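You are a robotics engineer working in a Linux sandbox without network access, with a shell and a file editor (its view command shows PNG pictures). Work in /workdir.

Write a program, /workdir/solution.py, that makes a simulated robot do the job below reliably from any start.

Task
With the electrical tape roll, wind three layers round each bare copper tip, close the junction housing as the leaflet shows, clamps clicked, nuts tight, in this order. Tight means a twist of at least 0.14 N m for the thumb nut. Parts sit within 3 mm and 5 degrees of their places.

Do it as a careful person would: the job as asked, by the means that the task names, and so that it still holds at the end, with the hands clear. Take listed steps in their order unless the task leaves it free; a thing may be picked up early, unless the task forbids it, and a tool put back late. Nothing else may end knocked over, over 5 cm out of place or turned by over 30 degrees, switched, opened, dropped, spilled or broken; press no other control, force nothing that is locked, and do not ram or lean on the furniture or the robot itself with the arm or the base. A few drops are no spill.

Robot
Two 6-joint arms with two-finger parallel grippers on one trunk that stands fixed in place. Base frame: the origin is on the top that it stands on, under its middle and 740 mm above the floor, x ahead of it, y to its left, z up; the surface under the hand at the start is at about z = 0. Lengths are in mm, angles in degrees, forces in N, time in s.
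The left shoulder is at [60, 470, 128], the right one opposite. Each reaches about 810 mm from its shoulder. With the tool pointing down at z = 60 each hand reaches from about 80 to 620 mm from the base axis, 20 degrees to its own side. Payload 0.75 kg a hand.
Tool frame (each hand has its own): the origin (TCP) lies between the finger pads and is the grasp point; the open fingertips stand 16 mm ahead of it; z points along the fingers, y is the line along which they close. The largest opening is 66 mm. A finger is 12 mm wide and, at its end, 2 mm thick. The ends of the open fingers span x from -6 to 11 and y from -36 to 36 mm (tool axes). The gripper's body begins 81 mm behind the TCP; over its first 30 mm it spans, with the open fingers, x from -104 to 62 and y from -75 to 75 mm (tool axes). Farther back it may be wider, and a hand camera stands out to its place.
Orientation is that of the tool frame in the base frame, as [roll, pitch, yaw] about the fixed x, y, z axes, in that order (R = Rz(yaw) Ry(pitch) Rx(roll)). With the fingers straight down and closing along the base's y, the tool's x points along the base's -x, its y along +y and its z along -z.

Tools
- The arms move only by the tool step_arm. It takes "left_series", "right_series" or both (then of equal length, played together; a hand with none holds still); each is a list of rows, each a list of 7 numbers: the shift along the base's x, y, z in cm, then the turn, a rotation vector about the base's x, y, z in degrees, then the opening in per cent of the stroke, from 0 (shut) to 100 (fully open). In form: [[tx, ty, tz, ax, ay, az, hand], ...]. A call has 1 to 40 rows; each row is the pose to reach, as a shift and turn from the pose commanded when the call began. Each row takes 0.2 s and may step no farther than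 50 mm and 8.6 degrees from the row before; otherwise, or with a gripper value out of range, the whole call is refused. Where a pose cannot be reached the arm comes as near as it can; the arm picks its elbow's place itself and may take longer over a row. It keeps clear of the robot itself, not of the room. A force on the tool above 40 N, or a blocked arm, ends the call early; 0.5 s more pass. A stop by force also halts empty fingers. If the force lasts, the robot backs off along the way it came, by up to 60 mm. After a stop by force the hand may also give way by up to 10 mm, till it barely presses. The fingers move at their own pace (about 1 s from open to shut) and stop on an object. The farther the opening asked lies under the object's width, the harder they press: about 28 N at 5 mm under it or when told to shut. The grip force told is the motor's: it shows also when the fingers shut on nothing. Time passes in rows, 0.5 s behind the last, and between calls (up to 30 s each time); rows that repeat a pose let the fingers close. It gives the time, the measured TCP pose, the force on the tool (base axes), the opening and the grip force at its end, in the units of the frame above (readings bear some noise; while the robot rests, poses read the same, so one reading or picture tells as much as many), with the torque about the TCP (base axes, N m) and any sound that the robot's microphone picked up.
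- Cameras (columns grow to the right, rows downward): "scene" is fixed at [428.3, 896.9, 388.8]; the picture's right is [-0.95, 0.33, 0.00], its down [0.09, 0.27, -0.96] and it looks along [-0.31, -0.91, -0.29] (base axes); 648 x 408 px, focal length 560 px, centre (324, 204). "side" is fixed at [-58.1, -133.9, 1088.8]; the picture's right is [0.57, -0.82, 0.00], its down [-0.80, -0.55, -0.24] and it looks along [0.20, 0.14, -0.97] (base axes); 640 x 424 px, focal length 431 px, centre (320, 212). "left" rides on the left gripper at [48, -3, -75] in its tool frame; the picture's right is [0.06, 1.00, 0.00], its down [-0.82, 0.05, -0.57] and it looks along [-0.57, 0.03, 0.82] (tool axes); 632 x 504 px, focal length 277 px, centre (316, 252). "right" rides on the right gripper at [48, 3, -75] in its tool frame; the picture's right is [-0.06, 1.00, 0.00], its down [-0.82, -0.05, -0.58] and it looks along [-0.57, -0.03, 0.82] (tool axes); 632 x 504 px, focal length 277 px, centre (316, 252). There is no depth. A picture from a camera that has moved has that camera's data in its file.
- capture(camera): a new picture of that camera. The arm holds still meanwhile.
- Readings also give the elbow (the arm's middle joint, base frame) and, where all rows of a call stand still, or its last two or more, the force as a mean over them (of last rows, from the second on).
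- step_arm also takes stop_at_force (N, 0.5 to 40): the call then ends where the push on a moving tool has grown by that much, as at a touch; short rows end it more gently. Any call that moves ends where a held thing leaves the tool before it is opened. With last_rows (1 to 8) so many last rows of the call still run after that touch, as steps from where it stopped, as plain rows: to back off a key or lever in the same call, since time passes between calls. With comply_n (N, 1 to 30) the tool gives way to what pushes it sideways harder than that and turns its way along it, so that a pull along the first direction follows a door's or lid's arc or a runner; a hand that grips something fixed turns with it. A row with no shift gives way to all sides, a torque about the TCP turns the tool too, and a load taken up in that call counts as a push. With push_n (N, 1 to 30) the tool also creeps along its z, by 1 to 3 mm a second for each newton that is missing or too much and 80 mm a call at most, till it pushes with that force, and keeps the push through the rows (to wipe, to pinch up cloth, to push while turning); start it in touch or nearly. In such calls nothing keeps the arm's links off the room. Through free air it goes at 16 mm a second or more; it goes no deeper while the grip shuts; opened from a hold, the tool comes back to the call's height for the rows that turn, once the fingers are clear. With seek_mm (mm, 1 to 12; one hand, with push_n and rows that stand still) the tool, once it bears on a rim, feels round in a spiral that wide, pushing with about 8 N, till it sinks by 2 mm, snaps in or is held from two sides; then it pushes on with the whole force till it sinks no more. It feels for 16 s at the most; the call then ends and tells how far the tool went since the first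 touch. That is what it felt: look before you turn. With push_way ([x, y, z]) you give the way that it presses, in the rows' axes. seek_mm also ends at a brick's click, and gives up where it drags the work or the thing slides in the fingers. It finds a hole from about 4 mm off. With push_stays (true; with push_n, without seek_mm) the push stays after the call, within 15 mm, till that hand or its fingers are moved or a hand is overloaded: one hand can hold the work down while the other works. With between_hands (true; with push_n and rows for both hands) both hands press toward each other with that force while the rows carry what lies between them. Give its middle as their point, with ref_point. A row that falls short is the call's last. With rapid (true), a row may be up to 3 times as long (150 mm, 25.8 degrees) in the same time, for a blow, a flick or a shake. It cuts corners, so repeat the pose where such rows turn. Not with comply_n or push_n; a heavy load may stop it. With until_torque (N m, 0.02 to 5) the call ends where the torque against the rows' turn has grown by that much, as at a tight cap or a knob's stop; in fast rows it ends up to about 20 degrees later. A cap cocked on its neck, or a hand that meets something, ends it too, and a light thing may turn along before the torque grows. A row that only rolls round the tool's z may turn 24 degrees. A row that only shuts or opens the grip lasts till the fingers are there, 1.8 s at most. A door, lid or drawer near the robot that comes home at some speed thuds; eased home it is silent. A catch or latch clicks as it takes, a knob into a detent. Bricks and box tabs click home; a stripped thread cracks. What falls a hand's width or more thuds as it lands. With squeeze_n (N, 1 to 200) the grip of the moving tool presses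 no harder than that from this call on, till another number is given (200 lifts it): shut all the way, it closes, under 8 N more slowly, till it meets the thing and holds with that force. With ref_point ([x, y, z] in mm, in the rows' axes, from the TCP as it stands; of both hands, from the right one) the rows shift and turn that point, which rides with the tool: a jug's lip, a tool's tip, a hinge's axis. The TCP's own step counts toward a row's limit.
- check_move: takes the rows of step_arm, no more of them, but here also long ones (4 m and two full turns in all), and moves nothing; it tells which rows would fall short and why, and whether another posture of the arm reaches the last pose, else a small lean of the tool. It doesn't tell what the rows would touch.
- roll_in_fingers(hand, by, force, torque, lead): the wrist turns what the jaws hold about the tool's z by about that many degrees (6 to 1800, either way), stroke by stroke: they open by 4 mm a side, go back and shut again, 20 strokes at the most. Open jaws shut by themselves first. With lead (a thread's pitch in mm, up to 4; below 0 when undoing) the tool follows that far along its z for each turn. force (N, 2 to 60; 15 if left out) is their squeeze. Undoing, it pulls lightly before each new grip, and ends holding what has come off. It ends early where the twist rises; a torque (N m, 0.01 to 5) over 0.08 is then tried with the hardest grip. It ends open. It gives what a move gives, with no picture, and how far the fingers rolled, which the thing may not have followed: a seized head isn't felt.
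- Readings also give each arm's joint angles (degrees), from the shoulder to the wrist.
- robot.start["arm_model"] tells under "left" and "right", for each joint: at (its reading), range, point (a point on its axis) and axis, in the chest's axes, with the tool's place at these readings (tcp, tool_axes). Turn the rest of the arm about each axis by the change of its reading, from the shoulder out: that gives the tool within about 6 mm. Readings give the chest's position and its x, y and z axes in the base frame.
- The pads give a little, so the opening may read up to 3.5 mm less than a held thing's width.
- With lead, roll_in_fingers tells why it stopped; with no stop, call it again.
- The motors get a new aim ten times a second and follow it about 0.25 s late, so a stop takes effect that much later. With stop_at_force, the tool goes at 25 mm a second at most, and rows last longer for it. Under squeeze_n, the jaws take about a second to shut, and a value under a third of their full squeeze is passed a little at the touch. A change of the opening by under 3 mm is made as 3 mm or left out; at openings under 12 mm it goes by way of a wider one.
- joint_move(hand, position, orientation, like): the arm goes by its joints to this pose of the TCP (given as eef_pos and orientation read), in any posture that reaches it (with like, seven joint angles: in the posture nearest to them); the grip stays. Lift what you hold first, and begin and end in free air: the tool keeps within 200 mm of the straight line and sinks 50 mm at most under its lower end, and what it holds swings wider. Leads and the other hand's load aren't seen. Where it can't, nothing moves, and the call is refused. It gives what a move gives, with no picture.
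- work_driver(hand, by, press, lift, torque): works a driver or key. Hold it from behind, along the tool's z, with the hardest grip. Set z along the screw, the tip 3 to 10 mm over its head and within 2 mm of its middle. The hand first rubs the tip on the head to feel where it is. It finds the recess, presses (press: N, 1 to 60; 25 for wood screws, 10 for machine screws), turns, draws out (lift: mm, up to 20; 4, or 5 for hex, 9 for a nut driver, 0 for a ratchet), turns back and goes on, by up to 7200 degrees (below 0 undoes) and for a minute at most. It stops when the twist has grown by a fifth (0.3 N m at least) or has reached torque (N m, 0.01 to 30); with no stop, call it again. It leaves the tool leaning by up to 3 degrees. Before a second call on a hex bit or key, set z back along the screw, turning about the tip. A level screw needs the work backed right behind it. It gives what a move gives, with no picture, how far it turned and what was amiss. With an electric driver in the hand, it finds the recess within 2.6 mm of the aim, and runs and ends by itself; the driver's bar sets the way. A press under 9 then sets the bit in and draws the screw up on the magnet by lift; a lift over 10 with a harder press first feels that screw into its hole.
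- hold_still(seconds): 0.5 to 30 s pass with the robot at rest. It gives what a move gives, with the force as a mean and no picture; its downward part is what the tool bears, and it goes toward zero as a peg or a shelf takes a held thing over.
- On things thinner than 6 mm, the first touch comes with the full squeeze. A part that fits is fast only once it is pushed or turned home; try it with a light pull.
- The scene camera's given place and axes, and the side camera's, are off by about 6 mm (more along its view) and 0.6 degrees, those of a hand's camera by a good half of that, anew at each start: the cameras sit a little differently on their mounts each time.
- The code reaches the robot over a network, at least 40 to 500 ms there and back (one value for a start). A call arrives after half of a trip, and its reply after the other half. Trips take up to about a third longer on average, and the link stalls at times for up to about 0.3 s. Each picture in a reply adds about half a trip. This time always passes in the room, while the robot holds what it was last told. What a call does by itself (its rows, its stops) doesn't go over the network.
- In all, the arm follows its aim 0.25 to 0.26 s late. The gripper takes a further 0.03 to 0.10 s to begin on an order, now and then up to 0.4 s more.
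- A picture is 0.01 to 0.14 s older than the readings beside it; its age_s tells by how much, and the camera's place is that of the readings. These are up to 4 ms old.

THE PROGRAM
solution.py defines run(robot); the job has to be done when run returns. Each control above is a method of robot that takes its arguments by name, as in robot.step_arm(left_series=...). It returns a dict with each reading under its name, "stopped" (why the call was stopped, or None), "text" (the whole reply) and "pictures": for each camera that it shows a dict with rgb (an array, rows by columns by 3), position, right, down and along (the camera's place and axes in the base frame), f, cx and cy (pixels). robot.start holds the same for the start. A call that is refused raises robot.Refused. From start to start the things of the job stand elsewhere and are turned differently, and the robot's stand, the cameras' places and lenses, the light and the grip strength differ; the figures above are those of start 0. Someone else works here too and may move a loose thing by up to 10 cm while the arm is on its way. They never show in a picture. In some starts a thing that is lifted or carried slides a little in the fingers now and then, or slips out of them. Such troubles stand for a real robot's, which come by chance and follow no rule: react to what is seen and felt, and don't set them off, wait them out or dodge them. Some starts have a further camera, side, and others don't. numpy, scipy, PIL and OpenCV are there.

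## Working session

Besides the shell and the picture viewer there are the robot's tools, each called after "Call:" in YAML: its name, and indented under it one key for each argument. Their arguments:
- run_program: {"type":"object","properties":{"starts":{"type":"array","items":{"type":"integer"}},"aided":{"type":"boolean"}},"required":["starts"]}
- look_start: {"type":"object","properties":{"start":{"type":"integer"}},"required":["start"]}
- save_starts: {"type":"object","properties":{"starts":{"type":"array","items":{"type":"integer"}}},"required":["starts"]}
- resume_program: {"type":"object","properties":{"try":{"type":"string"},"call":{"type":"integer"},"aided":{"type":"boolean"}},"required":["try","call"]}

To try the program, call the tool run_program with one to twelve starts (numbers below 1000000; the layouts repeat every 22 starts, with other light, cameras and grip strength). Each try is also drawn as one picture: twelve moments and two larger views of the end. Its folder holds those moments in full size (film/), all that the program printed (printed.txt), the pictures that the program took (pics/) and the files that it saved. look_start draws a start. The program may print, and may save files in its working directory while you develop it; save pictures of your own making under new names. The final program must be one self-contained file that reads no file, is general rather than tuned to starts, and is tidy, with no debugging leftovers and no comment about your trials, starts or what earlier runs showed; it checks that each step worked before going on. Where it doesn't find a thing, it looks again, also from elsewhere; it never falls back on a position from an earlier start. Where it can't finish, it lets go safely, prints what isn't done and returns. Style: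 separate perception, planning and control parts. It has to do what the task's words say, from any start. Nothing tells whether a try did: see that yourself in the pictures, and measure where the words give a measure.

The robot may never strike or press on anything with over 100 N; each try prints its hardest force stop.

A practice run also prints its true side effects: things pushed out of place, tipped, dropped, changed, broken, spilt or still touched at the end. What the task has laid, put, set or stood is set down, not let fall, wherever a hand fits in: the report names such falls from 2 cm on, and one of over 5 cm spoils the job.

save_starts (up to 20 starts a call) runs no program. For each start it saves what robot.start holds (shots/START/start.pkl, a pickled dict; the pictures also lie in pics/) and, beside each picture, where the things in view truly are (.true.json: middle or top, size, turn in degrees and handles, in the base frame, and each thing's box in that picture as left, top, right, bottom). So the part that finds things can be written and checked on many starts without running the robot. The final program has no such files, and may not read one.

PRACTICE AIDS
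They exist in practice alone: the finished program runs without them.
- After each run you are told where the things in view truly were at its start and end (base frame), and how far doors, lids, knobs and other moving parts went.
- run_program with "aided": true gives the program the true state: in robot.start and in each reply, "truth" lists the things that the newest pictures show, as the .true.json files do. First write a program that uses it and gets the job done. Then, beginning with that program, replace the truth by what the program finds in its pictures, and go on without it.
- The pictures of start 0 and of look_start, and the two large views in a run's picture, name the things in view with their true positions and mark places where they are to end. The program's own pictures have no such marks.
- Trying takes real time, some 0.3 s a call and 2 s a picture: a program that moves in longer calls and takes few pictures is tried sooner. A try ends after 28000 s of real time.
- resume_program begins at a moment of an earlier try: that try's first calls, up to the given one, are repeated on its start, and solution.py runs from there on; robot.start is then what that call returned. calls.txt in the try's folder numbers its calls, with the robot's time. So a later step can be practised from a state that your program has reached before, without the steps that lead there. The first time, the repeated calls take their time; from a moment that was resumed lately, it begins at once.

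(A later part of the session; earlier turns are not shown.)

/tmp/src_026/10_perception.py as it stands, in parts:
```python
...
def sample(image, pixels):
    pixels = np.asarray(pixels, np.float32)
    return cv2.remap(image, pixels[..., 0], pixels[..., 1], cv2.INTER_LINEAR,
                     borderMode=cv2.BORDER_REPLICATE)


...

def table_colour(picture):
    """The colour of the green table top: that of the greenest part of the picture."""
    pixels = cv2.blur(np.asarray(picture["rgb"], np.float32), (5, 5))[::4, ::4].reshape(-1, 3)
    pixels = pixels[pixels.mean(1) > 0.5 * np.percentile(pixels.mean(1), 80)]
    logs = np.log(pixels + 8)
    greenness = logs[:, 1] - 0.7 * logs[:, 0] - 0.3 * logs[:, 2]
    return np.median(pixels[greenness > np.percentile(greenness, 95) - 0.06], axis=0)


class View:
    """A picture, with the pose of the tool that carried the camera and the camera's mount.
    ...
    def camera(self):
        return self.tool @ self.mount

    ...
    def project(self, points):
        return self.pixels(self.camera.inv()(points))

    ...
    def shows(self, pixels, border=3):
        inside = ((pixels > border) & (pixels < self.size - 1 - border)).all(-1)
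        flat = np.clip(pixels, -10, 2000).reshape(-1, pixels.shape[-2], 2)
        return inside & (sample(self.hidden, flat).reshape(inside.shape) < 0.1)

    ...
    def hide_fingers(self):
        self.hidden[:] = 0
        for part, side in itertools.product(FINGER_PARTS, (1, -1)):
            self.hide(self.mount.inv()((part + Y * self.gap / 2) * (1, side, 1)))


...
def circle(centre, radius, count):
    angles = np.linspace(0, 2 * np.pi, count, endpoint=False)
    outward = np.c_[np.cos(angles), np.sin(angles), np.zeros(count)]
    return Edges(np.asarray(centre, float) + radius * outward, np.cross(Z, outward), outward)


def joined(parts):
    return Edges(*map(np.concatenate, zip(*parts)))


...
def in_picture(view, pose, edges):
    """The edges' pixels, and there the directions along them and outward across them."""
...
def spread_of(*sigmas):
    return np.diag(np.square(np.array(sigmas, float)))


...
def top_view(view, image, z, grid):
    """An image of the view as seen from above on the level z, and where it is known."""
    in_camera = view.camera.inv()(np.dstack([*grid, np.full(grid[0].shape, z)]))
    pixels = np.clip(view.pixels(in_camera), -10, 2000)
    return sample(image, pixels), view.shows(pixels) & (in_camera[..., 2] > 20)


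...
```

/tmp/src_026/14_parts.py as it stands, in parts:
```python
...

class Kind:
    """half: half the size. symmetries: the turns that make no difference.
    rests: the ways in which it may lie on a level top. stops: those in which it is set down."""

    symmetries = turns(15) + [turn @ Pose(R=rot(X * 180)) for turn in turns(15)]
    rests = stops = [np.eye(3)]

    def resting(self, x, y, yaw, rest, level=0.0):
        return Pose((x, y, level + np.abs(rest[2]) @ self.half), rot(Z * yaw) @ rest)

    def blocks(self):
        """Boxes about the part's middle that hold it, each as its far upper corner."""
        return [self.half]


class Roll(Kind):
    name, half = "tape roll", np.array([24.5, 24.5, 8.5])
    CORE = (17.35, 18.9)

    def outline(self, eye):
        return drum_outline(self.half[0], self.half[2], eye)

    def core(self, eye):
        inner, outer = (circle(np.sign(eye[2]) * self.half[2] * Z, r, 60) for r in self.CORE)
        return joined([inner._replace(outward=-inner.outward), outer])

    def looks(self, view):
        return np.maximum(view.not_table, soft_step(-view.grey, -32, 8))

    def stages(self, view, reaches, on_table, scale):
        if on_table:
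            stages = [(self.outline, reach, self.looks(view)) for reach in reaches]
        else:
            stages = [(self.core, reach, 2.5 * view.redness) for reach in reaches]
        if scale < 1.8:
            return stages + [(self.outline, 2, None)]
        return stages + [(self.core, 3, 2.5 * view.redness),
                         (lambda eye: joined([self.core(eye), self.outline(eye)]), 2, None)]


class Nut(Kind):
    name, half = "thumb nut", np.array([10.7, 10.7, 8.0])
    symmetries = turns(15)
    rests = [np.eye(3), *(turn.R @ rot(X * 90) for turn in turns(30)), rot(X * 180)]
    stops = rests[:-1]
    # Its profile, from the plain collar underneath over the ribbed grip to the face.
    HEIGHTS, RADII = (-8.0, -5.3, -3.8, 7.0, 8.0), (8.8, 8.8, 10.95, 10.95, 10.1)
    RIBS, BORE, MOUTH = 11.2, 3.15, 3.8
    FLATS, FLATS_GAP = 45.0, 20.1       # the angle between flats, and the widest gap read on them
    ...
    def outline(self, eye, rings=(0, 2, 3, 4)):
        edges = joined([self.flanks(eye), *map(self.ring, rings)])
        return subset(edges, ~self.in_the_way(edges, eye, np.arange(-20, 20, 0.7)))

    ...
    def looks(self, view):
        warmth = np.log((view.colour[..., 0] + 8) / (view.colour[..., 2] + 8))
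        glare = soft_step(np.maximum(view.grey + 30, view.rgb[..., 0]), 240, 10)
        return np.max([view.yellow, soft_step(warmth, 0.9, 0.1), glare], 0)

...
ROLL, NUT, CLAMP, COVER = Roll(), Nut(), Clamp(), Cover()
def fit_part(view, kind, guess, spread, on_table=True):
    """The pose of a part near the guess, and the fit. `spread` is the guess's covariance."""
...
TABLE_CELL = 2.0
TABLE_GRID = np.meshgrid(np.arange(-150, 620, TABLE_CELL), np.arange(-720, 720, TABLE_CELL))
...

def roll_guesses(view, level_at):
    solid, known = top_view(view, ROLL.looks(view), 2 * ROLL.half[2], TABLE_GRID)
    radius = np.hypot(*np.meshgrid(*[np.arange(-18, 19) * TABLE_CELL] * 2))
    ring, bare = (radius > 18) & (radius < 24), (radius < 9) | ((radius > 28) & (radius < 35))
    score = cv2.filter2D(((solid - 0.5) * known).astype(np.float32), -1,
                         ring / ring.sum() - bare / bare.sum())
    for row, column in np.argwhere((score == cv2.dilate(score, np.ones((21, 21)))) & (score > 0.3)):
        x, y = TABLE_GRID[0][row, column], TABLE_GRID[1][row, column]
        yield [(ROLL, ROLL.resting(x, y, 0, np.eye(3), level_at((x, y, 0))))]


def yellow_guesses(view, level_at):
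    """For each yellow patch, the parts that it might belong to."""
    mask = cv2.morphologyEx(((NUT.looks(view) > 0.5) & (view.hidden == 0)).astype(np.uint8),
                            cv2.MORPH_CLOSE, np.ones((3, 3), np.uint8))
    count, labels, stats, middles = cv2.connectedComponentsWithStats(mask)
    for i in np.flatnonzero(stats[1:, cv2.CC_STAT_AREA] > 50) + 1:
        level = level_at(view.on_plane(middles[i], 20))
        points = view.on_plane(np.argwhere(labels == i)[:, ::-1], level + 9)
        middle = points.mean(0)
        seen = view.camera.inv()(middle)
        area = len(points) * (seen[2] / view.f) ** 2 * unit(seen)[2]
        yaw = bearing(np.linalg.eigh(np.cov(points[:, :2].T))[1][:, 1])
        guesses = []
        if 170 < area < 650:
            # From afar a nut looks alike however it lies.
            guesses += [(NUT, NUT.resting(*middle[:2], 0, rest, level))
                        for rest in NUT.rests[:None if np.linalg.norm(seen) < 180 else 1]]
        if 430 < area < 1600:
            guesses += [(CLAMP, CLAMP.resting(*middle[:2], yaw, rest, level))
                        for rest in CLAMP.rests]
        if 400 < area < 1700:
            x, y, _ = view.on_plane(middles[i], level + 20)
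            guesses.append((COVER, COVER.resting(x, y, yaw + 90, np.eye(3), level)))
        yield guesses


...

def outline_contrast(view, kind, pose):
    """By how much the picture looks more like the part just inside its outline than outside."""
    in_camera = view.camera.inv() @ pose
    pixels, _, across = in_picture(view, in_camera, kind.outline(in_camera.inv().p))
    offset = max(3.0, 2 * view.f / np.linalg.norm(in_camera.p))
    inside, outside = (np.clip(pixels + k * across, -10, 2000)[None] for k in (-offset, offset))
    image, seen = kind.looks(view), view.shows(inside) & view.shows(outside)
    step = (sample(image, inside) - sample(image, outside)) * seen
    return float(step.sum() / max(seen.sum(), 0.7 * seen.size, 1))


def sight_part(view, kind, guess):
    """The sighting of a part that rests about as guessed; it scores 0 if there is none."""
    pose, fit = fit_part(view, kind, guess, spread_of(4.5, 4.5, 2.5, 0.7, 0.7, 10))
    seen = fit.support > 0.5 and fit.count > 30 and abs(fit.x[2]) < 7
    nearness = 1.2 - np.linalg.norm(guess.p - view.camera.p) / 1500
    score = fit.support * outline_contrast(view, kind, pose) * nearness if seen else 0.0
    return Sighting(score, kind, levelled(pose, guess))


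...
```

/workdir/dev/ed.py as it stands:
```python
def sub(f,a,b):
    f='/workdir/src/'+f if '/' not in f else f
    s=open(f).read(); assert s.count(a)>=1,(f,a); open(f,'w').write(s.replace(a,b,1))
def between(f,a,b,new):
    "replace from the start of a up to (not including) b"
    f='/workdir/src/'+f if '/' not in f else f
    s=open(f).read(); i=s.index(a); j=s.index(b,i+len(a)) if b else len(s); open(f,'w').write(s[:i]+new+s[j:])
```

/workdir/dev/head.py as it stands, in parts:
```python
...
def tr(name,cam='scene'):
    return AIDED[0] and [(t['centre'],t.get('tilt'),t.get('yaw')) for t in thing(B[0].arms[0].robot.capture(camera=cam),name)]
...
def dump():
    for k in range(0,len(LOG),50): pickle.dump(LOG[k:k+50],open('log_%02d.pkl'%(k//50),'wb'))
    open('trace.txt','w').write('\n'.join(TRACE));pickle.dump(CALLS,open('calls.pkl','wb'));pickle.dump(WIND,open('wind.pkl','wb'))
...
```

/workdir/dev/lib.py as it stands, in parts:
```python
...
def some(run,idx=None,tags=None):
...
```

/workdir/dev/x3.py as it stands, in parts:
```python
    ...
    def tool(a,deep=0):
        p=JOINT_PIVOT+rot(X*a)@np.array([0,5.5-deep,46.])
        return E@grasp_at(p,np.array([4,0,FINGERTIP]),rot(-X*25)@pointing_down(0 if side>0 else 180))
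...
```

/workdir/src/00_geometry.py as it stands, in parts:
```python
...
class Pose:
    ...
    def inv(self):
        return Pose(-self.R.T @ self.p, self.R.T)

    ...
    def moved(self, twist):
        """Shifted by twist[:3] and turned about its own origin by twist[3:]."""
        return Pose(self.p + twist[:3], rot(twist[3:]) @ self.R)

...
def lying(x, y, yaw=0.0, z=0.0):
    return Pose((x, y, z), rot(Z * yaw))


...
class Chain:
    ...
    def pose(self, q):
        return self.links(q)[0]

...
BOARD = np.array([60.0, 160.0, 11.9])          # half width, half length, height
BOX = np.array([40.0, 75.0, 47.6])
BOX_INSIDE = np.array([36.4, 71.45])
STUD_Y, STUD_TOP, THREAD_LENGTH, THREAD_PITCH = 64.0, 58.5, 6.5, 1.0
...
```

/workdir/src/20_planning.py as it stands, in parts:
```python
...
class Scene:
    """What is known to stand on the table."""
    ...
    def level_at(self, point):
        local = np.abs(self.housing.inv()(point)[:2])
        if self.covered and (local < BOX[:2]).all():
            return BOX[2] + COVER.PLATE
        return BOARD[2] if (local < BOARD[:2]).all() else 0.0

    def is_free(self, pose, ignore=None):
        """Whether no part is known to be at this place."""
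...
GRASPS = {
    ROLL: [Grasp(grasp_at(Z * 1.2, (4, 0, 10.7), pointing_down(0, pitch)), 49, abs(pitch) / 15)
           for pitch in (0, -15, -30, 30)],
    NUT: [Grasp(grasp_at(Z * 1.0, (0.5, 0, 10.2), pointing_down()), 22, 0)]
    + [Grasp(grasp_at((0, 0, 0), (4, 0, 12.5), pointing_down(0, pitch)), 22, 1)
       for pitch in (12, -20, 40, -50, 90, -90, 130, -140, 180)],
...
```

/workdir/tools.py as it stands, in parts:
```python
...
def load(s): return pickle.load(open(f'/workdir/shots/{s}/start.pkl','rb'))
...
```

View /workdir/pics/rb.png

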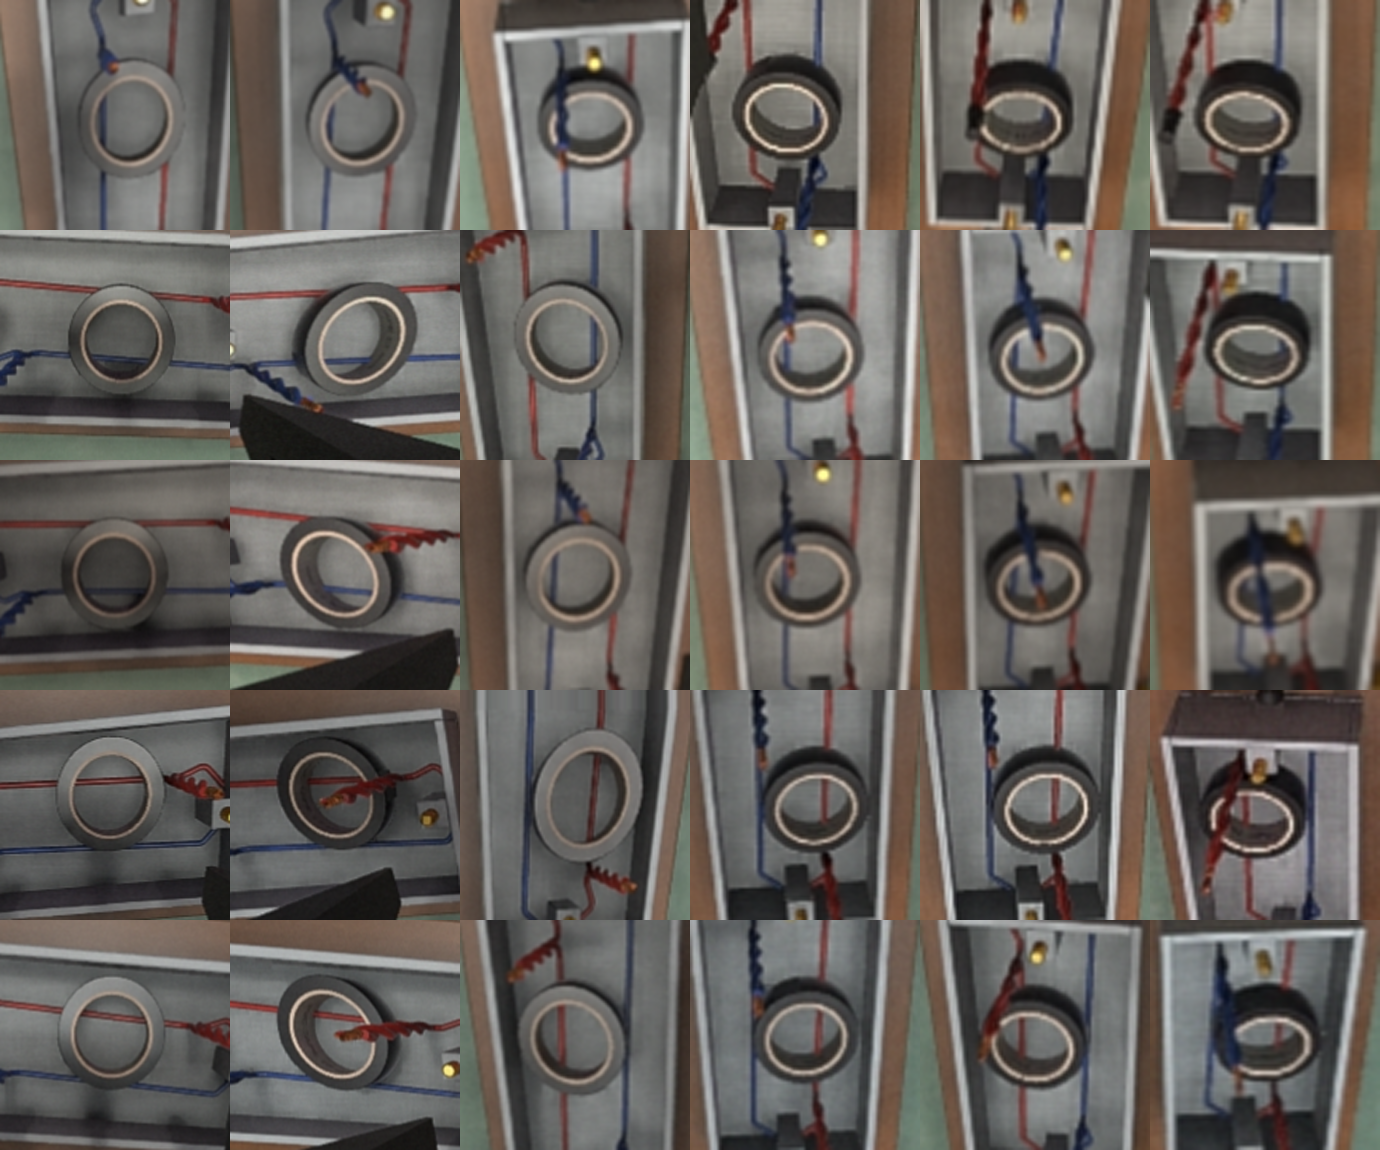

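```bash
cd /workdir && cp -r src /tmp/src_030 && cat > /tmp/e2.py <<'EOF'
exec(open('/workdir/dev/ed.py').read())
f='14_parts.py'
sub(f,'''        return [self.half]

''','''        return [self.half]

    def contrast(self, view, pose):
        """By how much the picture looks more like the part just inside its outline than outside."""
        in_camera = view.camera.inv() @ pose
        pixels, _, across = in_picture(view, in_camera, self.outline(in_camera.inv().p))
        offset = max(3.0, 2 * view.f / np.linalg.norm(in_camera.p))
        return mean_fall(view, self.looks(view), pixels - offset * across, pixels + offset * across)

''')
sub(f,'''class Kind:''','''def mean_fall(view, image, inside, outside):
    """By how much the image falls from some pixels to others, where most of them are seen."""
    inside, outside = np.clip([inside[None], outside[None]], -10, 2000)
    seen = view.shows(inside) & view.shows(outside)
    fall = (sample(image, inside) - sample(image, outside)) * seen
    return float(fall.sum() / max(seen.sum(), 0.7 * seen.size, 1))


class Kind:''')
between(f,'def outline_contrast','def sight_part','')
sub(f,'outline_contrast(view, kind, pose)','kind.contrast(view, pose)')
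between(f,'''    def looks(self, view):
        return np.maximum(view.not_table''','class Nut','''    def looks(self, view):
        """Thin light lines, such as the edge of the core."""
        return 2 * ridges(np.log(view.colour[..., 0] + 12), 7)

    def contrast(self, view, pose):
        core, face = (view.project(pose(circle(Z * self.half * np.sign(pose.R[2, 2]), r, 60).points))
                      for r in (np.mean(self.CORE), 22))
        return min(mean_fall(view, np.minimum(self.looks(view), 0.7), core, face) / 0.5, 1)

    def stages(self, view, reaches, on_table, scale):
        core = self.looks(view) if on_table else 2.5 * view.redness
        stages = [(self.core, reach, core) for reach in reaches + [3]]
        if scale < 1.8:
            return stages
        return stages + [(lambda eye: joined([self.core(eye), self.outline(eye)]), 2, None)]


''')
between(f,'def roll_guesses','def yellow_guesses','''def roll_guesses(view, level_at):
    """The places on the table and on the housing at which a ring like the core shows."""
    off = np.abs(np.hypot(*np.meshgrid(*[np.arange(-13, 14) * TABLE_CELL] * 2)) - np.mean(ROLL.CORE))
    ring, beside = off < 1, (off > 3) & (off < 5.4)
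    for level in (0, BOARD[2], BOX_FLOOR):
        red, known = top_view(view, np.log(view.colour[..., 0] + 12), level + 2 * ROLL.half[2],
                              TABLE_GRID)
        score = cv2.filter2D(np.minimum(ridges(red, 3) / 0.2, 1) * known, -1,
                             ring / ring.sum() - beside / beside.sum())
        for cell in zip(*np.nonzero((score == cv2.dilate(score, np.ones((21, 21)))) & (score > 0.42))):
            x, y = TABLE_GRID[0][cell], TABLE_GRID[1][cell]
            if level_at((x, y, 0)) == level:
                yield [(ROLL, ROLL.resting(x, y, 0, np.eye(3), level))]


''')
sub('10_perception.py','def table_colour','''def ridges(image, width):
    """By how much lines thinner than this width stand out from the image."""
    return cv2.morphologyEx(image, cv2.MORPH_TOPHAT, np.ones((width, width), np.uint8))


def table_colour''')
sub('00_geometry.py','BOX_INSIDE = np.array([36.4, 71.45])','BOX_INSIDE, BOX_FLOOR = np.array([36.4, 71.45]), 16.0')
sub('20_planning.py','''            return BOX[2] + COVER.PLATE
''','''            return BOX[2] + COVER.PLATE
        if (local < BOX_INSIDE).all():
            return BOX_FLOOR
''')
EOF
python /tmp/e2.py; cat > dev/rolltest.py <<'EOF'
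exec(open('dev/lib.py').read())
old={}
for f in sorted(glob.glob('/tmp/src_030/[01]*.py')): exec(open(f).read(),old)
for run in sys.argv[1:]:
    out=[];false=0;tr=[]
    for v in some(run,tags=('sweep','track','after','sight_housing')):
        if v.d['held'] or (v.tag=='sight_housing' and '029' not in run): continue
        T=[t for t in (v.d['truth'] or []) if 'roll' in t['name']]
        c=np.array(T[0]['centre']) if T else np.array([9e3,0,0])
        sc=Scene(Pose(*v.d['H']) if np.any(v.d['H'][0]) else lying(900,0))
        S=[sight_part(v,k,g) for G in roll_guesses(v,sc.level_at) for k,g in G if np.linalg.norm(g.p-v.camera.p)<520]
        good=[s for s in S if np.linalg.norm(s.pose.p-c)<30]
        false+=sum(s.score>.4 for s in S)-sum(s.score>.4 for s in good)
        d=np.linalg.norm(c-v.camera.p)
        if T and d<500 and v.shows(v.project(circle(c,24,12).points)[None]).all() and len(out)<12: out.append('%d%s:%s'%(d,'B'*int(c[2]>15),'%.2f'%good[0].score if good else '-'))
        if v.tag=='track' and v.d['parts'] and v.d['parts'][0][0]=='tape roll':
            g=Pose(*v.d['parts'][0][3]);a=sight_part(v,ROLL,g);b=old['sight_part'](v,old['ROLL'],g)
            tr.append('%.2f/%.2f %s'%(a.score,b.score,(a.pose.p-b.pose.p).round(1)))
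    print(run,'false',false,*out,'|',*tr,flush=True)
EOF
ls runs | grep -E "^02[2-9]" | tr '\n' ' '; python dev/rolltest.py 028_start112 029_start110 029_start113 029_start115 029_start117
```

```text
022_start33 022_start51 022_start60 022_start61 022_start62 022_start65 023_start33 023_start60 023_start66 023_start67 023_start68 023_start69 023_start70 023_start71 023_start72 023_start73 024_start66 024_start71 024_start74 024_start75 024_start76 024_start77 024_start78 024_start79 024_start80 024_start81 025_start102 025_start103 025_start71 025_start83 025_start84 025_start85 025_start86 025_start87 025_start96 025_start97 026_start103 026_start33 026_start45 026_start51 026_start60 026_start68 026_start71 026_start80 026_start86 026_start96 027_start110 027_start111 027_start112 027_start113 027_start114 027_start115 027_start116 027_start117 027_start118 027_start119 027_start120 028_start111 028_start112 028_start114 028_start115 028_start119 028_start120 029_start110 029_start111 029_start112 029_start113 029_start114 029_start115 029_start116 029_start117 029_start118 029_start119 029_start120 029_start80 028_start112 false 0 458:0.00 339:0.66 132:0.99 115:0.95 130:1.01 112:0.91 439B:0.46 368B:0.65 431B:0.00 352B:0.55 307B:0.83 424B:0.50 | 0.98/0.66 [-0.1 -0.  -0.1] 0.94/0.56 [0.1 0.1 0.1] 1.01/0.63 [ 0.  -0.1  0.2] 0.90/0.63 [ 0.  -0.2  0.2]
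029_start110 false 0 424:0.00 446:0.00 331:0.72 141:0.97 123:0.95 344B:0.63 431B:0.00 353B:0.63 310B:0.99 437B:0.00 366B:0.51 321B:0.90 | 0.96/0.68 [ 0. -0. -0.] 0.95/0.66 [-0.1 -0.4  0.6]
029_start113 false 0 364:0.50 327:0.43 134:0.98 117:0.99 334B:0.00 336B:0.00 424B:0.00 357B:0.00 440B:0.00 363B:0.00 313B:0.80 237B:0.82 | 0.99/0.64 [-0.5  0.1 -0.1] 0.97/0.73 [-0.5  0.   0.7]
029_start115 false 0 395:0.71 353:0.96 336:0.98 142:1.02 125:1.04 353B:0.73 357B:0.74 499B:0.00 410B:0.50 345B:0.64 468B:0.00 385B:0.65 | 1.04/0.73 [-0.7  0.   1.3] 1.04/0.68 [-0.7  0.   1. ]
029_start117 false 0 431:0.00 426:0.47 357:0.65 326:- 135:0.94 119:0.98 340B:0.72 340B:0.72 432B:0.52 358B:0.67 317B:0.99 438B:0.00 | 0.96/0.67 [ 0.   0.2 -0.5] 0.96/0.77 [ 0.   0.1 -0.2]
```

```bash
cd /workdir && cat > /tmp/e3.py <<'EOF'
exec(open('/workdir/dev/ed.py').read())
f='14_parts.py'
sub(f,'''    def core(self, eye):
        inner, outer = (circle(np.sign(eye[2]) * self.half[2] * Z, r, 60) for r in self.CORE)
''','''    def core(self, eye):
        blur = max(0, np.linalg.norm(eye) / 250 - 0.6) * np.array([-1, 1])
        inner, outer = (circle(np.sign(eye[2]) * self.half * Z, r, 60) for r in self.CORE + blur)
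''')
EOF
python /tmp/e3.py; python dev/rolltest.py 028_start112 029_start110 029_start113 029_start115 029_start117 029_start11{1,2,4,6,8,9} 029_start120 029_start80
```

```text
028_start112 false 0 458:0.79 339:0.97 132:0.99 115:0.95 130:1.01 112:0.91 439B:0.91 368B:0.95 431B:0.86 352B:0.91 307B:0.88 424B:0.92 | 0.98/0.66 [-0.1 -0.  -0.1] 0.94/0.56 [0.1 0.1 0.1] 1.01/0.63 [ 0.  -0.1  0.2] 0.90/0.63 [ 0.  -0.2  0.2]
029_start110 false 0 424:0.92 446:0.90 331:0.69 141:0.97 123:0.95 344B:0.96 431B:0.91 353B:0.93 310B:0.99 437B:0.87 366B:0.91 321B:0.98 | 0.96/0.68 [ 0. -0. -0.] 0.95/0.66 [-0.1 -0.4  0.6]
029_start113 false 0 364:0.84 327:0.40 134:0.98 117:0.99 334B:0.90 336B:0.90 424B:0.92 357B:0.94 440B:0.85 363B:0.91 313B:0.99 237B:1.04 | 0.99/0.64 [-0.5  0.1 -0.1] 0.97/0.73 [-0.5  0.   0.7]
029_start115 false 0 395:0.93 353:0.96 336:0.86 142:1.02 125:1.04 353B:0.96 357B:0.96 499B:0.80 410B:0.89 345B:0.83 468B:0.70 385B:0.94 | 1.04/0.73 [-0.7  0.   1.3] 1.04/0.68 [-0.7  0.   1. ]
029_start117 false 0 431:0.91 426:0.91 357:0.96 326:- 135:0.94 119:0.98 340B:0.97 340B:0.97 432B:0.87 358B:0.94 317B:0.99 438B:0.74 | 0.96/0.67 [ 0.   0.2 -0.5] 0.96/0.77 [ 0.   0.1 -0.2]
029_start111 false 0 491:0.87 458:0.89 387:0.94 336:0.97 133:0.99 114:1.03 392:0.93 | 0.99/0.78 [-0.1 -0.2  0.5] 1.03/0.67 [-0. -0.  0.]
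029_start112 false 0 459:0.81 389:0.94 339:0.97 135:0.99 116:0.98 380:0.94 | 0.98/0.61 [-0.6  0.   1.1] 0.99/0.62 [-0.4 -0.1  0.5]
029_start114 false 0 404:0.93 344:0.58 313:0.83 132:1.01 114:1.01 354:0.96 353:0.96 446:0.90 381:0.94 453:0.90 338:0.97 289:1.01 | 1.01/0.83 [-0.2 -0.2  0.8] 1.01/0.81 [-0.1 -0.1  0.2]
029_start116 false 0 375:0.90 138:1.06 123:1.06 | 1.00/0.78 [0.3 0.4 0.6] 1.06/0.81 [ 0.1  0.1 -0.2]
029_start118 false 0 368:0.90 133:0.99 117:1.03 417:0.92 417:0.92 443:0.90 369:0.95 331:0.98 446:0.90 373:0.95 333:0.98 250:1.03 | 0.99/0.84 [-0.1  0.4 -0.8] 1.03/0.71 [ 0.  -0.   0.1]
029_start119 false 0 356:0.81 129:1.06 111:1.09 422:0.66 416:0.65 495:0.87 418:0.92 340:0.88 423:0.92 309:0.99 301:1.00 307:1.00 | 1.05/0.68 [0. 0. 0.] 1.07/0.72 [-0. -0.  0.]
029_start120 false 0 490:0.87 499:0.77 356:0.74 141:0.99 122:0.99 | 0.97/0.81 [ 0.1 -0.4  1. ] 0.97/0.74 [ 0.  -0.1  0.2]
029_start80 false 0 478:0.86 498:0.80 356:0.68 144:1.02 125:0.99 459:0.90 356:0.96 | 1.03/0.70 [ 0.3 -1.   2.9] 0.98/0.64 [0.  0.2 0. ]
```

```bash
cd /workdir && timeout 560 python dev/rolltest.py $(ls runs | grep -E "^02[2-5]") 2>&1 | cut -c1-200
```

```text
022_start33 false 0 365:0.95 389:0.94 |
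022_start51 false 0 429:0.91 433:0.91 368:0.95 336:0.61 461:0.89 458:0.89 341:0.97 |
022_start60 false 0 354:0.96 210:0.00 206:- 368:0.95 |
022_start61 false 0 366:0.95 382:0.94 |
022_start62 false 0 467:0.89 466:0.84 389:0.94 336:0.48 319:0.58 363:- 484:0.88 499:0.74 416:0.92 349:0.90 322:0.38 |
022_start65 false 0 373:0.95 397:0.93 377:0.91 |
023_start33 false 0 365:0.95 130:1.00 115:1.00 484:- 388:0.94 | 1.00/0.87 [-0.6  0.5 -1.3] 1.00/0.65 [-0.4  0.4 -0.4]
023_start60 false 0 354:0.96 128:0.97 113:0.94 | 0.97/0.62 [ 0.1  0.1 -0. ] 0.95/0.64 [0.  0.1 0.1]
023_start66 false 0 426:0.92 437:0.91 322:0.60 125:1.04 124:0.99 106:0.98 451:0.91 449:0.54 167:1.09 153:1.10 451:0.90 463:0.89 | 1.04/0.54 [-0.1  0.4 -0.2] 0.99/0.68 [0.1 0.  0.1] 0.98/0.63 [ 0.2  0.
023_start67 false 0 489:0.87 463:0.89 389:0.94 338:0.97 134:1.05 118:1.07 | 1.06/0.84 [ 0.3 -0.1 -0.4] 1.07/0.69 [0.5 0.1 0.2]
023_start68 false 0 462:0.77 391:0.94 343:0.97 135:0.99 118:0.94 453:0.82 448:0.77 483:0.63 405:0.93 342:0.97 322:0.99 | 0.97/0.64 [-0.1  0.1  0.1] 0.93/0.49 [-0.1  0.  -0.5]
023_start69 false 0 367:0.95 324:0.57 135:0.93 118:1.05 | 0.99/0.68 [-0.6 -0.1  0.9] 1.05/0.72 [-0.6 -0.1  1. ]
023_start70 false 0 406:0.93 346:0.60 313:0.83 133:1.00 116:0.99 | 0.98/0.64 [-0.1 -0.1  0.1] 0.98/0.67 [-0.3 -0.2  0.4]
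023_start71 false 0 383:0.94 338:0.97 126:0.99 109:1.01 392:0.94 336:0.98 311:0.95 | 0.97/0.73 [-0.2  0.   0.2] 1.01/0.74 [-0.3 -0.1  0.4]
023_start72 false 0 375:0.95 131:1.06 115:1.07 475:0.78 472:0.88 487:- 481:- 415:0.65 408:- | 1.06/0.80 [ 0.2  0.4 -0.1] 1.07/0.74 [0.3 0.4 0.2]
023_start73 false 0 425:0.91 430:0.91 363:0.96 328:0.51 133:1.04 135:1.00 117:1.03 | 1.02/0.41 [-0.1  0.6  0.1] 1.00/0.60 [-0.1  0.3 -0.4] 1.03/0.60 [ 0.  -0.   0.1]
024_start66 false 0 426:0.92 437:0.91 322:0.61 |
024_start71 false 0 383:0.94 338:0.97 390:0.94 336:0.98 314:0.92 |
024_start74 false 0 367:0.95 |
024_start75 false 0 355:0.96 |
024_start76 false 0 490:0.87 498:0.78 357:0.60 |
024_start77 false 0 361:0.96 |
024_start78 false 0 369:0.95 |
024_start79 false 0 497:0.87 418:0.92 433:0.91 360:0.96 325:0.55 244:0.98 239:1.01 |
024_start80 false 0 477:0.87 498:0.77 357:0.61 |
024_start81 false 0 450:0.86 346:0.97 |
025_start102 false 0 488:0.87 496:0.85 368:0.96 352:0.89 131:1.06 115:1.05 | 1.06/0.78 [0.7 1.1 1.6] 1.05/0.76 [0.8 1.  1.3]
025_start103 false 0 456:0.83 350:0.96 134:0.99 116:1.03 | 0.97/0.74 [-0.  0. -0.] 1.02/0.68 [-0. -0.  0.]
025_start71 false 0 382:0.94 338:0.97 125:0.99 108:1.02 394:0.94 336:0.98 312:0.98 | 1.02/0.71 [-0.4 -0.   0.4] 1.00/0.70 [-0.4  0.1  0.4]
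025_start83 false 0 363:0.77 128:0.98 116:1.00 | 0.99/0.66 [ 0.3  0.5 -1. ] 1.01/0.67 [-0.  -0.2  0.4]
025_start84 false 0 475:0.88 462:0.70 384:0.94 328:0.69 315:0.91 124:0.97 111:1.00 491:- 489:- | 0.99/0.61 [-0.2  0.   0.8] 1.00/0.40 [ 1.6  0.4 -0.7]
025_start85 false 0 370:0.95 128:1.01 112:1.03 396:0.94 379:0.62 128:1.05 113:1.03 | 1.02/0.67 [-0.   0.1  0. ] 1.05/0.00 [-0.8  1.3 -0.8] 1.05/0.70 [-0.   0.   0.1] 1.02/0.60 [ 0.  -0.   0.2]
025_start86 false 0 374:0.92 132:1.01 135:0.94 118:0.98 381:- 378:- | 0.95/0.60 [ 0.4  0.1 -0.6] 0.93/0.55 [ 0.3  0.2 -0.6] 0.97/0.59 [0.8 0.  0.5]
025_start87 false 0 376:0.95 133:1.03 130:1.07 114:1.02 222:1.03 | 1.04/0.00 [1.1 0.  0. ] 1.05/0.77 [0.1 0.  0.2] 1.01/0.69 [-0.   0.2  0.5]
025_start96 false 0 367:0.95 131:0.99 115:1.04 135:0.98 114:1.04 447:- 444:- | 0.99/0.74 [-0.1 -0.  -0.1] 1.02/0.65 [-0.  0. -0.] 0.98/0.69 [-0.1  0.1 -0.3] 1.05/0.67 [-0.1 -0.1  0.2]
025_start97 false 0 359:0.96 140:0.98 123:0.99 124:0.98 109:0.99 140:1.11 123:1.07 383:0.94 | 0.98/0.64 [-0.  0.  0.] 0.98/0.63 [-0.  0.  0.] 0.97/0.71 [-0.1 -1.2 -1.5] 1.00/0.75 [-0.1 -1.4 -1.4] 1.11
```

```bash
cd /workdir && cat > /tmp/rb2.py <<'EOF'
exec(open('dev/lib.py').read())
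tiles=[]
for run,ds in (('023_start72',(415,408,487)),('025_start86',(381,378)),('025_start96',(447,)),('022_start60',(210,206)),('022_start62',(363,322)),('029_start117',(326,)),('025_start84',(491,))):
    ds=set(ds)
    for v in some(run,tags=('sweep','track')):
        T=[t for t in (v.d['truth'] or []) if 'roll' in t['name']]
        if not T: continue
        c=np.array(T[0]['centre']);d=int(np.linalg.norm(c-v.camera.p))
        if d in ds:
            ds.discard(d);print(run,d,v.tag,c,T[0].get('tilt'))
            u=v.project(c);r=int(60*v.f/v.camera.inv()(c)[2])
            tiles.append(cv2.resize(cv2.getRectSubPix(v.rgb,(2*r,2*r),tuple(map(float,u))),(200,200),interpolation=cv2.INTER_CUBIC))
tiles+=[tiles[0]*0]*(-len(tiles)%6)
cv2.imwrite('pics/rb.png',np.vstack([np.hstack(tiles[k:k+6]) for k in range(0,len(tiles),6)])[...,::-1])
EOF
python /tmp/rb2.py
```

```text
023_start72 487 track [   9. -132.    9.] 0
023_start72 415 track [   9. -132.    9.] 0
023_start72 408 track [   9. -132.    9.] 0
025_start86 381 track [   2. -143.    9.] 0
025_start86 378 track [   2. -143.    9.] 0
025_start96 447 track [  19. -237.    9.] 0
022_start60 210 track [  32. -260.    9.] 0
022_start60 206 track [  32. -260.    9.] 0
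022_start62 363 track [ 175. -287.    9.] 0
022_start62 322 sweep [ 175. -287.    9.] 0
029_start117 326 sweep [ 137. -240.    9.] 0
025_start84 491 track [ 174. -286.    9.] 0
```

View /workdir/pics/rb.png

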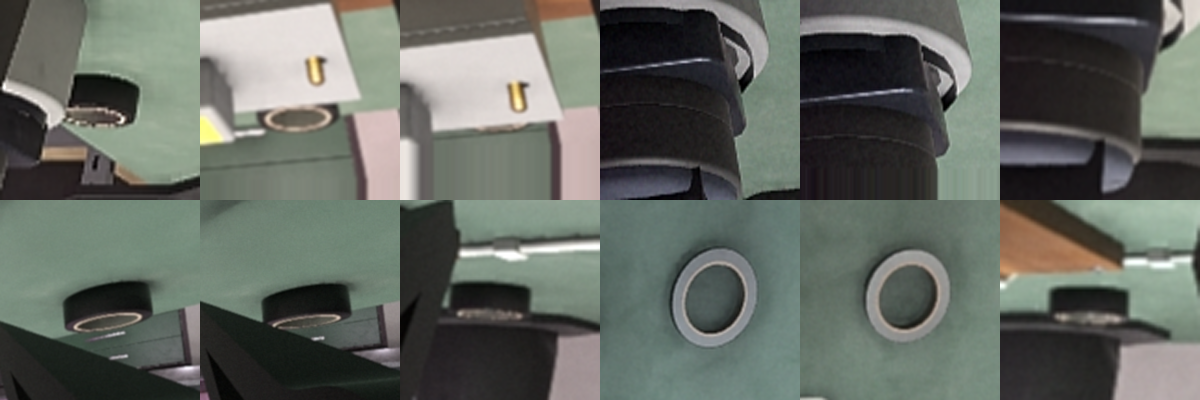

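```bash
cd /workdir && cat > /tmp/sl.py <<'EOF'
exec(open('dev/lib.py').read())
import os
for run in sorted(os.listdir('runs')):
    if run[:3] not in('019','020','021','023','025','028'): continue
    D=[d for f in sorted(glob.glob(f'runs/{run}/log*.pkl')) for d in pickle.load(open(f,'rb'))]
    o=[];last=None
    for d in D:
        if d.get('held') and d['held'][0]=='tape roll' and d['parts']:
            m=Pose(*d['mount']);p=m@Pose(*d['parts'][-1][1:3])
            g=min(GRASPS[ROLL],key=lambda g:np.linalg.norm(g.tool.inv().R[:,2]-p.R[:,2]*np.sign(-p.R[2,2]))).tool.inv()
            e=np.r_[p.p-g.p,np.degrees(np.arccos(min(1,abs(g.R[:,2]@p.R[:,2]))))]
            if last is None or np.abs(e-last)[:3].max()>1.5 or abs(e[3]-last[3])>4: o.append('%s%s'%(d['by'].split('<')[-1],e.round(1)));last=e
    print(run,*o[:6],flush=True)
EOF
python /tmp/sl.py; grep -h "TROUBLE" runs/0{19,20,21,23,25,28}*/trace.txt | grep -i "roll"
```

```text
019_start46
019_start47
019_start50
019_start51
019_start52
019_start58
020_start45
020_start46
020_start47
020_start48
020_start50
020_start51
020_start52
020_start58
021_start60
021_start61
021_start62
021_start63
021_start64
021_start65
023_start33 pick[ 3.   0.2 -7.5  0.6] stick_on[-0.7  0.1 -1.1  1.1] wind[-0.9  0.7 -3.   3.8] wind[-1.4 -0.7 -4.9  7.7] wind[-1.3  0.3 -2.4  3.8] wind[-0.2 -0.1 -4.1  2.1]
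023_start60 pick[-1.7 -0.4 -2.7  3.6] stick_on[-1.5 -0.  -1.   0.7] align[-2.4 -0.1 -1.9  4.7] wind[-0.   0.1 -1.6  4.5] wind[ 2.  -1.1 -5.4  6.1] wind[ 1.6  0.  -2.1  6.9]
023_start66 pick[-1.1 -0.  -1.5  0.4] wind[ 0.2 -1.4 -5.8  5.3] wind[-1.1 -0.1 -1.6  0.5] wind[-2.   0.5 -4.3  7.3] wind[-1.1  0.1 -2.1  1.2] wind[-0.6 -1.2 -5.1  5.4]
023_start67 pick[ 0.4  0.4 -2.7  2.2] stick_on[ 0.  -0.6 -5.1  2.4] align[-2.5  0.3 -0.1  7.1] align[-3.2  0.5  1.6  7.2] wind[ 0.9  0.1 -2.1  1.5] wind[ 0.5 -0.7 -4.   3.6]
023_start68 pick[ 0.  -0.2 -1.4  6.4] stick_on[0.4 0.  2.1 1. ] wind[-0.2 -0.9 -2.2  9.6] wind[0.3 0.1 2.5 0.9] wind[-0.2 -0.9 -2.2  9.3] wind[-0.1  0.1  2.8  1.9]
023_start69 pick[-1.  -0.  -0.5  1.8] stick_on[-2.2  0.1 -4.6  7.2] align[-3.5  0.5  1.7  3.3] wind[-1.9 -0.5 -4.1  4.5] wind[-1.5 -0.2 -3.8  9.5] wind[ 0.  -0.  -1.7  0.7]
023_start70 pick[-0.8 -0.2 -0.4  1.9] stick_on[-4.2  1.3 -3.8  2.4] align[-0.6 -0.3 -0.8  1.9] wind[-2.3 -0.3 -3.2 13.9] wind[-0.6 -0.1 -0.8  1.4] wind[ 0.3 -0.  -2.3  5.7]
023_start71 pick[-0.7 -0.2 -1.3  2.2] stick_on[-1.3 -0.8 -6.3 11.9] align[-0.4 -0.1 -1.8  1. ] wind[-1.1 -0.7 -5.6  9.9] wind[-2.  -0.1 -1.7  2.2] wind[-2.6 -0.7 -5.1  6.2]
023_start72 pick[ 1.3 -0.2 -3.2  1.6] stick_on[-2.5 -0.  -2.9 10.6] align[ 1.  -0.1 -1.4  0.6] wind[-2.6 -0.8 -1.3  9.3] wind[-0.5 -0.1 -3.5 10.7] wind[ 1.3  0.  -1.5  1. ]
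023_start73 pick[ 1.7  0.9 -3.1  1.1] stick_on[-0.   0.1 -1.3  0.7] wind[-0.3  0.2 -1.4  5.5] wind[ 0.   0.1 -1.9  1. ] wind[ 1.4  0.5 -3.7  0.4] wind[-0.1  0.3 -1.7  2.1]
025_start102 pick[ 2.  -0.2 -4.1  1. ] stick_on[ 2.3 -0.5 -9.4  6.3] align[ 1.3 -0.4 -4.1  2.8] wind[ 1.3  0.2 -2.4  1.8] wind[ 1.9 -0.7 -5.1  2.9] wind[ 0.7  0.  -2.7  2.6]
025_start103 pick[-2.   0.9  1.8  4. ] stick_on[-4.1  0.7 -1.6  3.2] align[-1.8 -0.1  1.1  0.9] wind[-1.9 -1.  -2.1  8. ] stick_on[-2.  -0.1  1.8  0.7] wind[-2.7 -0.5 -0.9  7.8]
025_start71 pick[ 0.3 -0.1  0.6  1.6] stick_on[-0.2 -0.5 -4.7 10.5] align[ 0.4 -0.1  0.2  1. ] wind[-0.1 -1.  -4.7  2.8] wind[-0.5 -0.7 -3.4 10.5] wind[ 1.  -0.  -0.3  1.2]
025_start83 pick[-1.8  0.2 -0.9  0.8] align[-2.5  0.1 -3.   5.2] wind[-1.6  0.1 -1.9  0.9] wind[-2.8  0.1 -4.6  5.7] wind[-1.7  0.3 -2.2  2. ] wind[-3.2  0.1 -3.8  5.1]
025_start84 pick[-2.2  0.1 -1.7  3.7] stick_on[-2.  -0.6 -3.4  2.1] align[-2.5 -0.1 -1.2  4.1] wind[-0.8 -1.4 -6.3  6.1] wind[-2.   0.1  0.7  1.5] wind[-1.  -0.8 -3.3  3. ]
025_start85 pick[ 2.9  0.2 -7.6  0.1] stick_on[-1.1  0.1 -1.7  1.3] wind[-0.7 -0.5 -4.4  3.8] wind[-0.7  0.1 -2.   0.6] wind[-1.1 -0.4 -3.5  3.8] wind[-0.7  0.  -1.8  0.3]
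025_start86 pick[-0.1 -0.4 -5.1  4.7] stick_on[-3.   1.3 -6.1  6.1] align[-0.9 -0.2  0.9  1.3] wind[-1.1 -0.9 -3.3  9.2] wind[-0.4  0.   0.7  1.3] wind[-1.7 -0.9 -2.2 10.8]
025_start87 pick[ 0.3 -0.4 -2.9  1.2] stick_on[-1.2 -0.5 -3.1  5.4] wind[ 0.3  0.2 -2.4  1.1] wind[-0.1 -0.4 -4.   4. ] wind[-0.1  0.1 -1.8  1.4] wind[-0.8 -0.1 -3.4  5.5]
025_start96 pick[-0.8  1.5 -0.2  4.6] stick_on[-2.5  1.4 -4.3  3.3] align[-0.5 -0.2 -0.2  2.8] wind[-2.7 -0.6 -1.8  6.5] wind[-0.7 -0.5 -3.9  9.1] wind[ 0.1  0.1 -0.6  0.4]
025_start97 pick[-0.   0.  -0.4  3.5] pick[-2.   0.6 -2.9  3.1] wind[-3.1  0.2 -1.1  4.1] wind[-1.9  0.5 -3.5  3.6] wind[-2.7  0.2 -1.8  3.8] wind[-0.4  1.1 -6.   3.9]
028_start111 pick[ 1.   0.2 -3.9  0.7] align[-0.1  0.5 -4.4  5.3] wind[-0.1  0.  -2.3  2.3] wind[ 0.9 -0.9 -5.5  4.5] wind[ 0.4  0.1 -2.1  0.9] wind[-0.2  0.1 -2.3  6.9]
028_start112 pick[-0.   0.1 -1.   2.5] stick_on[ 0.4  0.7 -5.7  3.2] align[ 0.7 -0.2  3.5  1.4] wind[-0.8 -0.1  4.2  5.5]
028_start114 pick[-0.  -0.1  0.6  0.5] stick_on[-1.2  1.6 -5.5  2.3] align[ 0.2 -0.1  0.3  1.1] wind[-1.9 -0.3 -2.  12.7] wind[ 0.1 -0.1  0.4  0.7]
028_start115 pick[-0.5 -0.1 -1.2  1.3] stick_on[-6.8  0.9  0.3 10.2] align[ 0.1 -0.1 -1.7  0.2] wind[-3.  -0.  -3.3 10.7] wind[-1.1 -0.  -1.6  0.5] wind[-2.3 -0.3 -4.2  8.7]
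028_start119 pick[-0.6 -0.  -0.9  2. ] set_down[-2.8  0.1 -3.  12.8] pick[1.2 0.2 0.1 3.1]
028_start120 pick[ 1.1 -0.1 -2.7  0.7] stick_on[ 0.7 -1.5 -6.2  4.7] align[-0.2  0.4 -3.3  6.6] wind[ 0.7  0.2 -1.7  2.1] wind[ 0.6 -0.5 -3.5  3.7] wind[ 0.5  0.2 -1.2  1.9]
TROUBLE taping the left tip Trouble('the tape roll has left the fingers') 257.7
TROUBLE taping the left tip Trouble('no loose tape roll is in sight') 368.9
TROUBLE taping the left tip Trouble('no loose tape roll is in sight') 481.4
TROUBLE taping the left tip Trouble('no loose tape roll is in sight') 594.3
```

```bash
cd /workdir && cat > /tmp/mk_held.py <<'EOF'
exec(open('dev/lib.py').read())
import os
keep=[]
for run in sorted(os.listdir('runs')):
    if run[:3] not in('023','025','028'): continue
    D=[d for f in sorted(glob.glob(f'runs/{run}/log*.pkl')) for d in pickle.load(open(f,'rb'))]
    D=[dict(d,run=run) for d in D if d.get('held') and d['held'][0]=='tape roll' and d['parts']]
    k=[i for i,d in enumerate(D) if 'stick_on' in d['by']]
    if k: keep+=D[k[0]-1:k[0]+8]
pickle.dump(keep,open('/tmp/rollheld.pkl','wb'));print(len(keep))
EOF
python /tmp/mk_held.py; cat > dev/heldroll.py <<'EOF'
exec(open('dev/lib.py').read())
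D=pickle.load(open('/tmp/rollheld.pkl','rb'))
rng=np.random.default_rng(0)
lr=lambda v:np.log(v.colour[...,0]+12)
cues={'redness':lambda v:2.5*v.redness,'r7':lambda v:2*ridges(lr(v),7),'r9':lambda v:2*ridges(lr(v),9),'r9min':lambda v:np.minimum(2*ridges(lr(v),9),1),'r9brown':lambda v:np.minimum(2*ridges(lr(v),9),1)*v.brown,'r7brown':lambda v:2*ridges(lr(v),7)*v.brown}
res={k:[] for k in cues}
for d in D:
    d['rgb']=cv2.imdecode(np.frombuffer(d['rgb'],np.uint8),1)
    v=View(d,d['table'],Pose(*d['tool']),Pose(*d['mount']),d['gap'],d['q']);v.hide_fingers();d['rgb']=None
    axes=np.kron(np.eye(2),v.tool.R);g=v.tool@Pose(*d['held'][1])
    N,W=[axes@spread_of(*s)@axes.T for s in((1.5,.5,.6,1.5,2,1.5),(5,1,5,3,8,3))]
    ref,rf=fit_part(v,ROLL,g,N,False);tw=axes@(rng.uniform(-1,1,6)*(4,0,5,0,6,0))
    for k,c in cues.items():
        im=c(v);ROLL.looks=lambda v:im
        n,nf=fit_part(v,ROLL,g,N,True);w,wf=fit_part(v,ROLL,g.moved(tw),W,True)
        res[k].append((nf.support,np.linalg.norm(n.p-ref.p),wf.support,np.linalg.norm(w.p-ref.p),rf.support))
for k,r in res.items():
    r=np.array(r);ok=r[:,4]>.7
    print(k,'narrow sup',np.percentile(r[:,0],(5,25,50)),'d',np.percentile(r[ok,1],(50,95)),'wide sup',np.percentile(r[:,2],(5,25,50)),'right %.2f'%(r[ok,3]<1.2).mean(),'wrong accepted %.3f'%((r[ok,3]>1.5)&(r[ok,2]>.6)).mean(),ok.mean())
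EOF
python dev/heldroll.py
```

```text
234
redness narrow sup [0.57 0.72 0.8 ] d [0. 0.] wide sup [0.25 0.41 0.54] right 0.48 wrong accepted 0.011 0.7905982905982906
r7 narrow sup [0.68 0.8  0.86] d [0.28 0.74] wide sup [0.48 0.81 0.86] right 0.91 wrong accepted 0.043 0.7905982905982906
r9 narrow sup [0.7  0.8  0.87] d [0.28 0.75] wide sup [0.46 0.8  0.86] right 0.90 wrong accepted 0.038 0.7905982905982906
r9min narrow sup [0.69 0.8  0.86] d [0.28 0.78] wide sup [0.48 0.8  0.87] right 0.91 wrong accepted 0.038 0.7905982905982906
r9brown narrow sup [0.72 0.81 0.87] d [0.28 0.8 ] wide sup [0.76 0.85 0.88] right 0.94 wrong accepted 0.038 0.7905982905982906
r7brown narrow sup [0.71 0.81 0.87] d [0.27 0.78] wide sup [0.76 0.84 0.88] right 0.94 wrong accepted 0.038 0.7905982905982906
```

```bash
cd /workdir && python - <<'EOF'
exec(open('/workdir/dev/ed.py').read())
between('14_parts.py','''        core = self.looks(view) if on_table''','\n\nclass Nut','''        near = scale > 1.8
        core = self.looks(view) * (view.brown if near else 1)
        return ([(self.core, reach, core) for reach in reaches + [3]]
                + [(lambda eye: joined([self.core(eye), self.outline(eye)]), 2, None)] * near)
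''')
EOF
cat > dev/heldroll2.py <<'EOF'
exec(open('dev/lib.py').read())
D=pickle.load(open('/tmp/rollheld.pkl','rb'));last=None
for d in D:
    d['rgb']=cv2.imdecode(np.frombuffer(d['rgb'],np.uint8),1)
    v=View(d,d['table'],Pose(*d['tool']),Pose(*d['mount']),d['gap'],d['q']);v.hide_fingers();d['rgb']=None
    axes=np.kron(np.eye(2),v.tool.R)
    if d['run']!=last: last=d['run'];g0=Pose(*d['held'][1]);print('\n',last,end=' ')
    g=v.tool@g0
    N,W=[axes@spread_of(*s)@axes.T for s in((1.5,.5,.6,1.5,2,1.5),(5,1,5,3,8,3))]
    n,nf=fit_part(v,ROLL,g,N,False);w,wf=fit_part(v,ROLL,g,W,False)
    print('%.1f/%.1f(%d/%d)'%(n.p[2]-g.p[2],w.p[2]-g.p[2],nf.support*100,wf.support*100),end=' ')
EOF
python dev/heldroll2.py
```

```text
 023_start33 Traceback (most recent call last):
  File "/workdir/dev/heldroll2.py", line 10, in <module>
    n,nf=fit_part(v,ROLL,g,N,False);w,wf=fit_part(v,ROLL,g,W,False)
         ~~~~~~~~^^^^^^^^^^^^^^^^^^
  File "/workdir/src/14_parts.py", line 188, in fit_part
    kind.stages(view, reaches, on_table, scale))
    ~~~~~~~~~~~^^^^^^^^^^^^^^^^^^^^^^^^^^^^^^^^
  File "/workdir/src/14_parts.py", line 64, in stages
    + [(lambda eye: joined([self.core(eye), self.outline(eye)]), 2, None)] * near)
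      ~~~~~~~~~~~~~~~~~~~~~~~~~~~~~~~~~~~~~~~~~~~~~~~~~~~~~~~~~~~~~~~~~~~~~^~~~~~
TypeError: can't multiply sequence by non-int of type 'numpy.bool'
```

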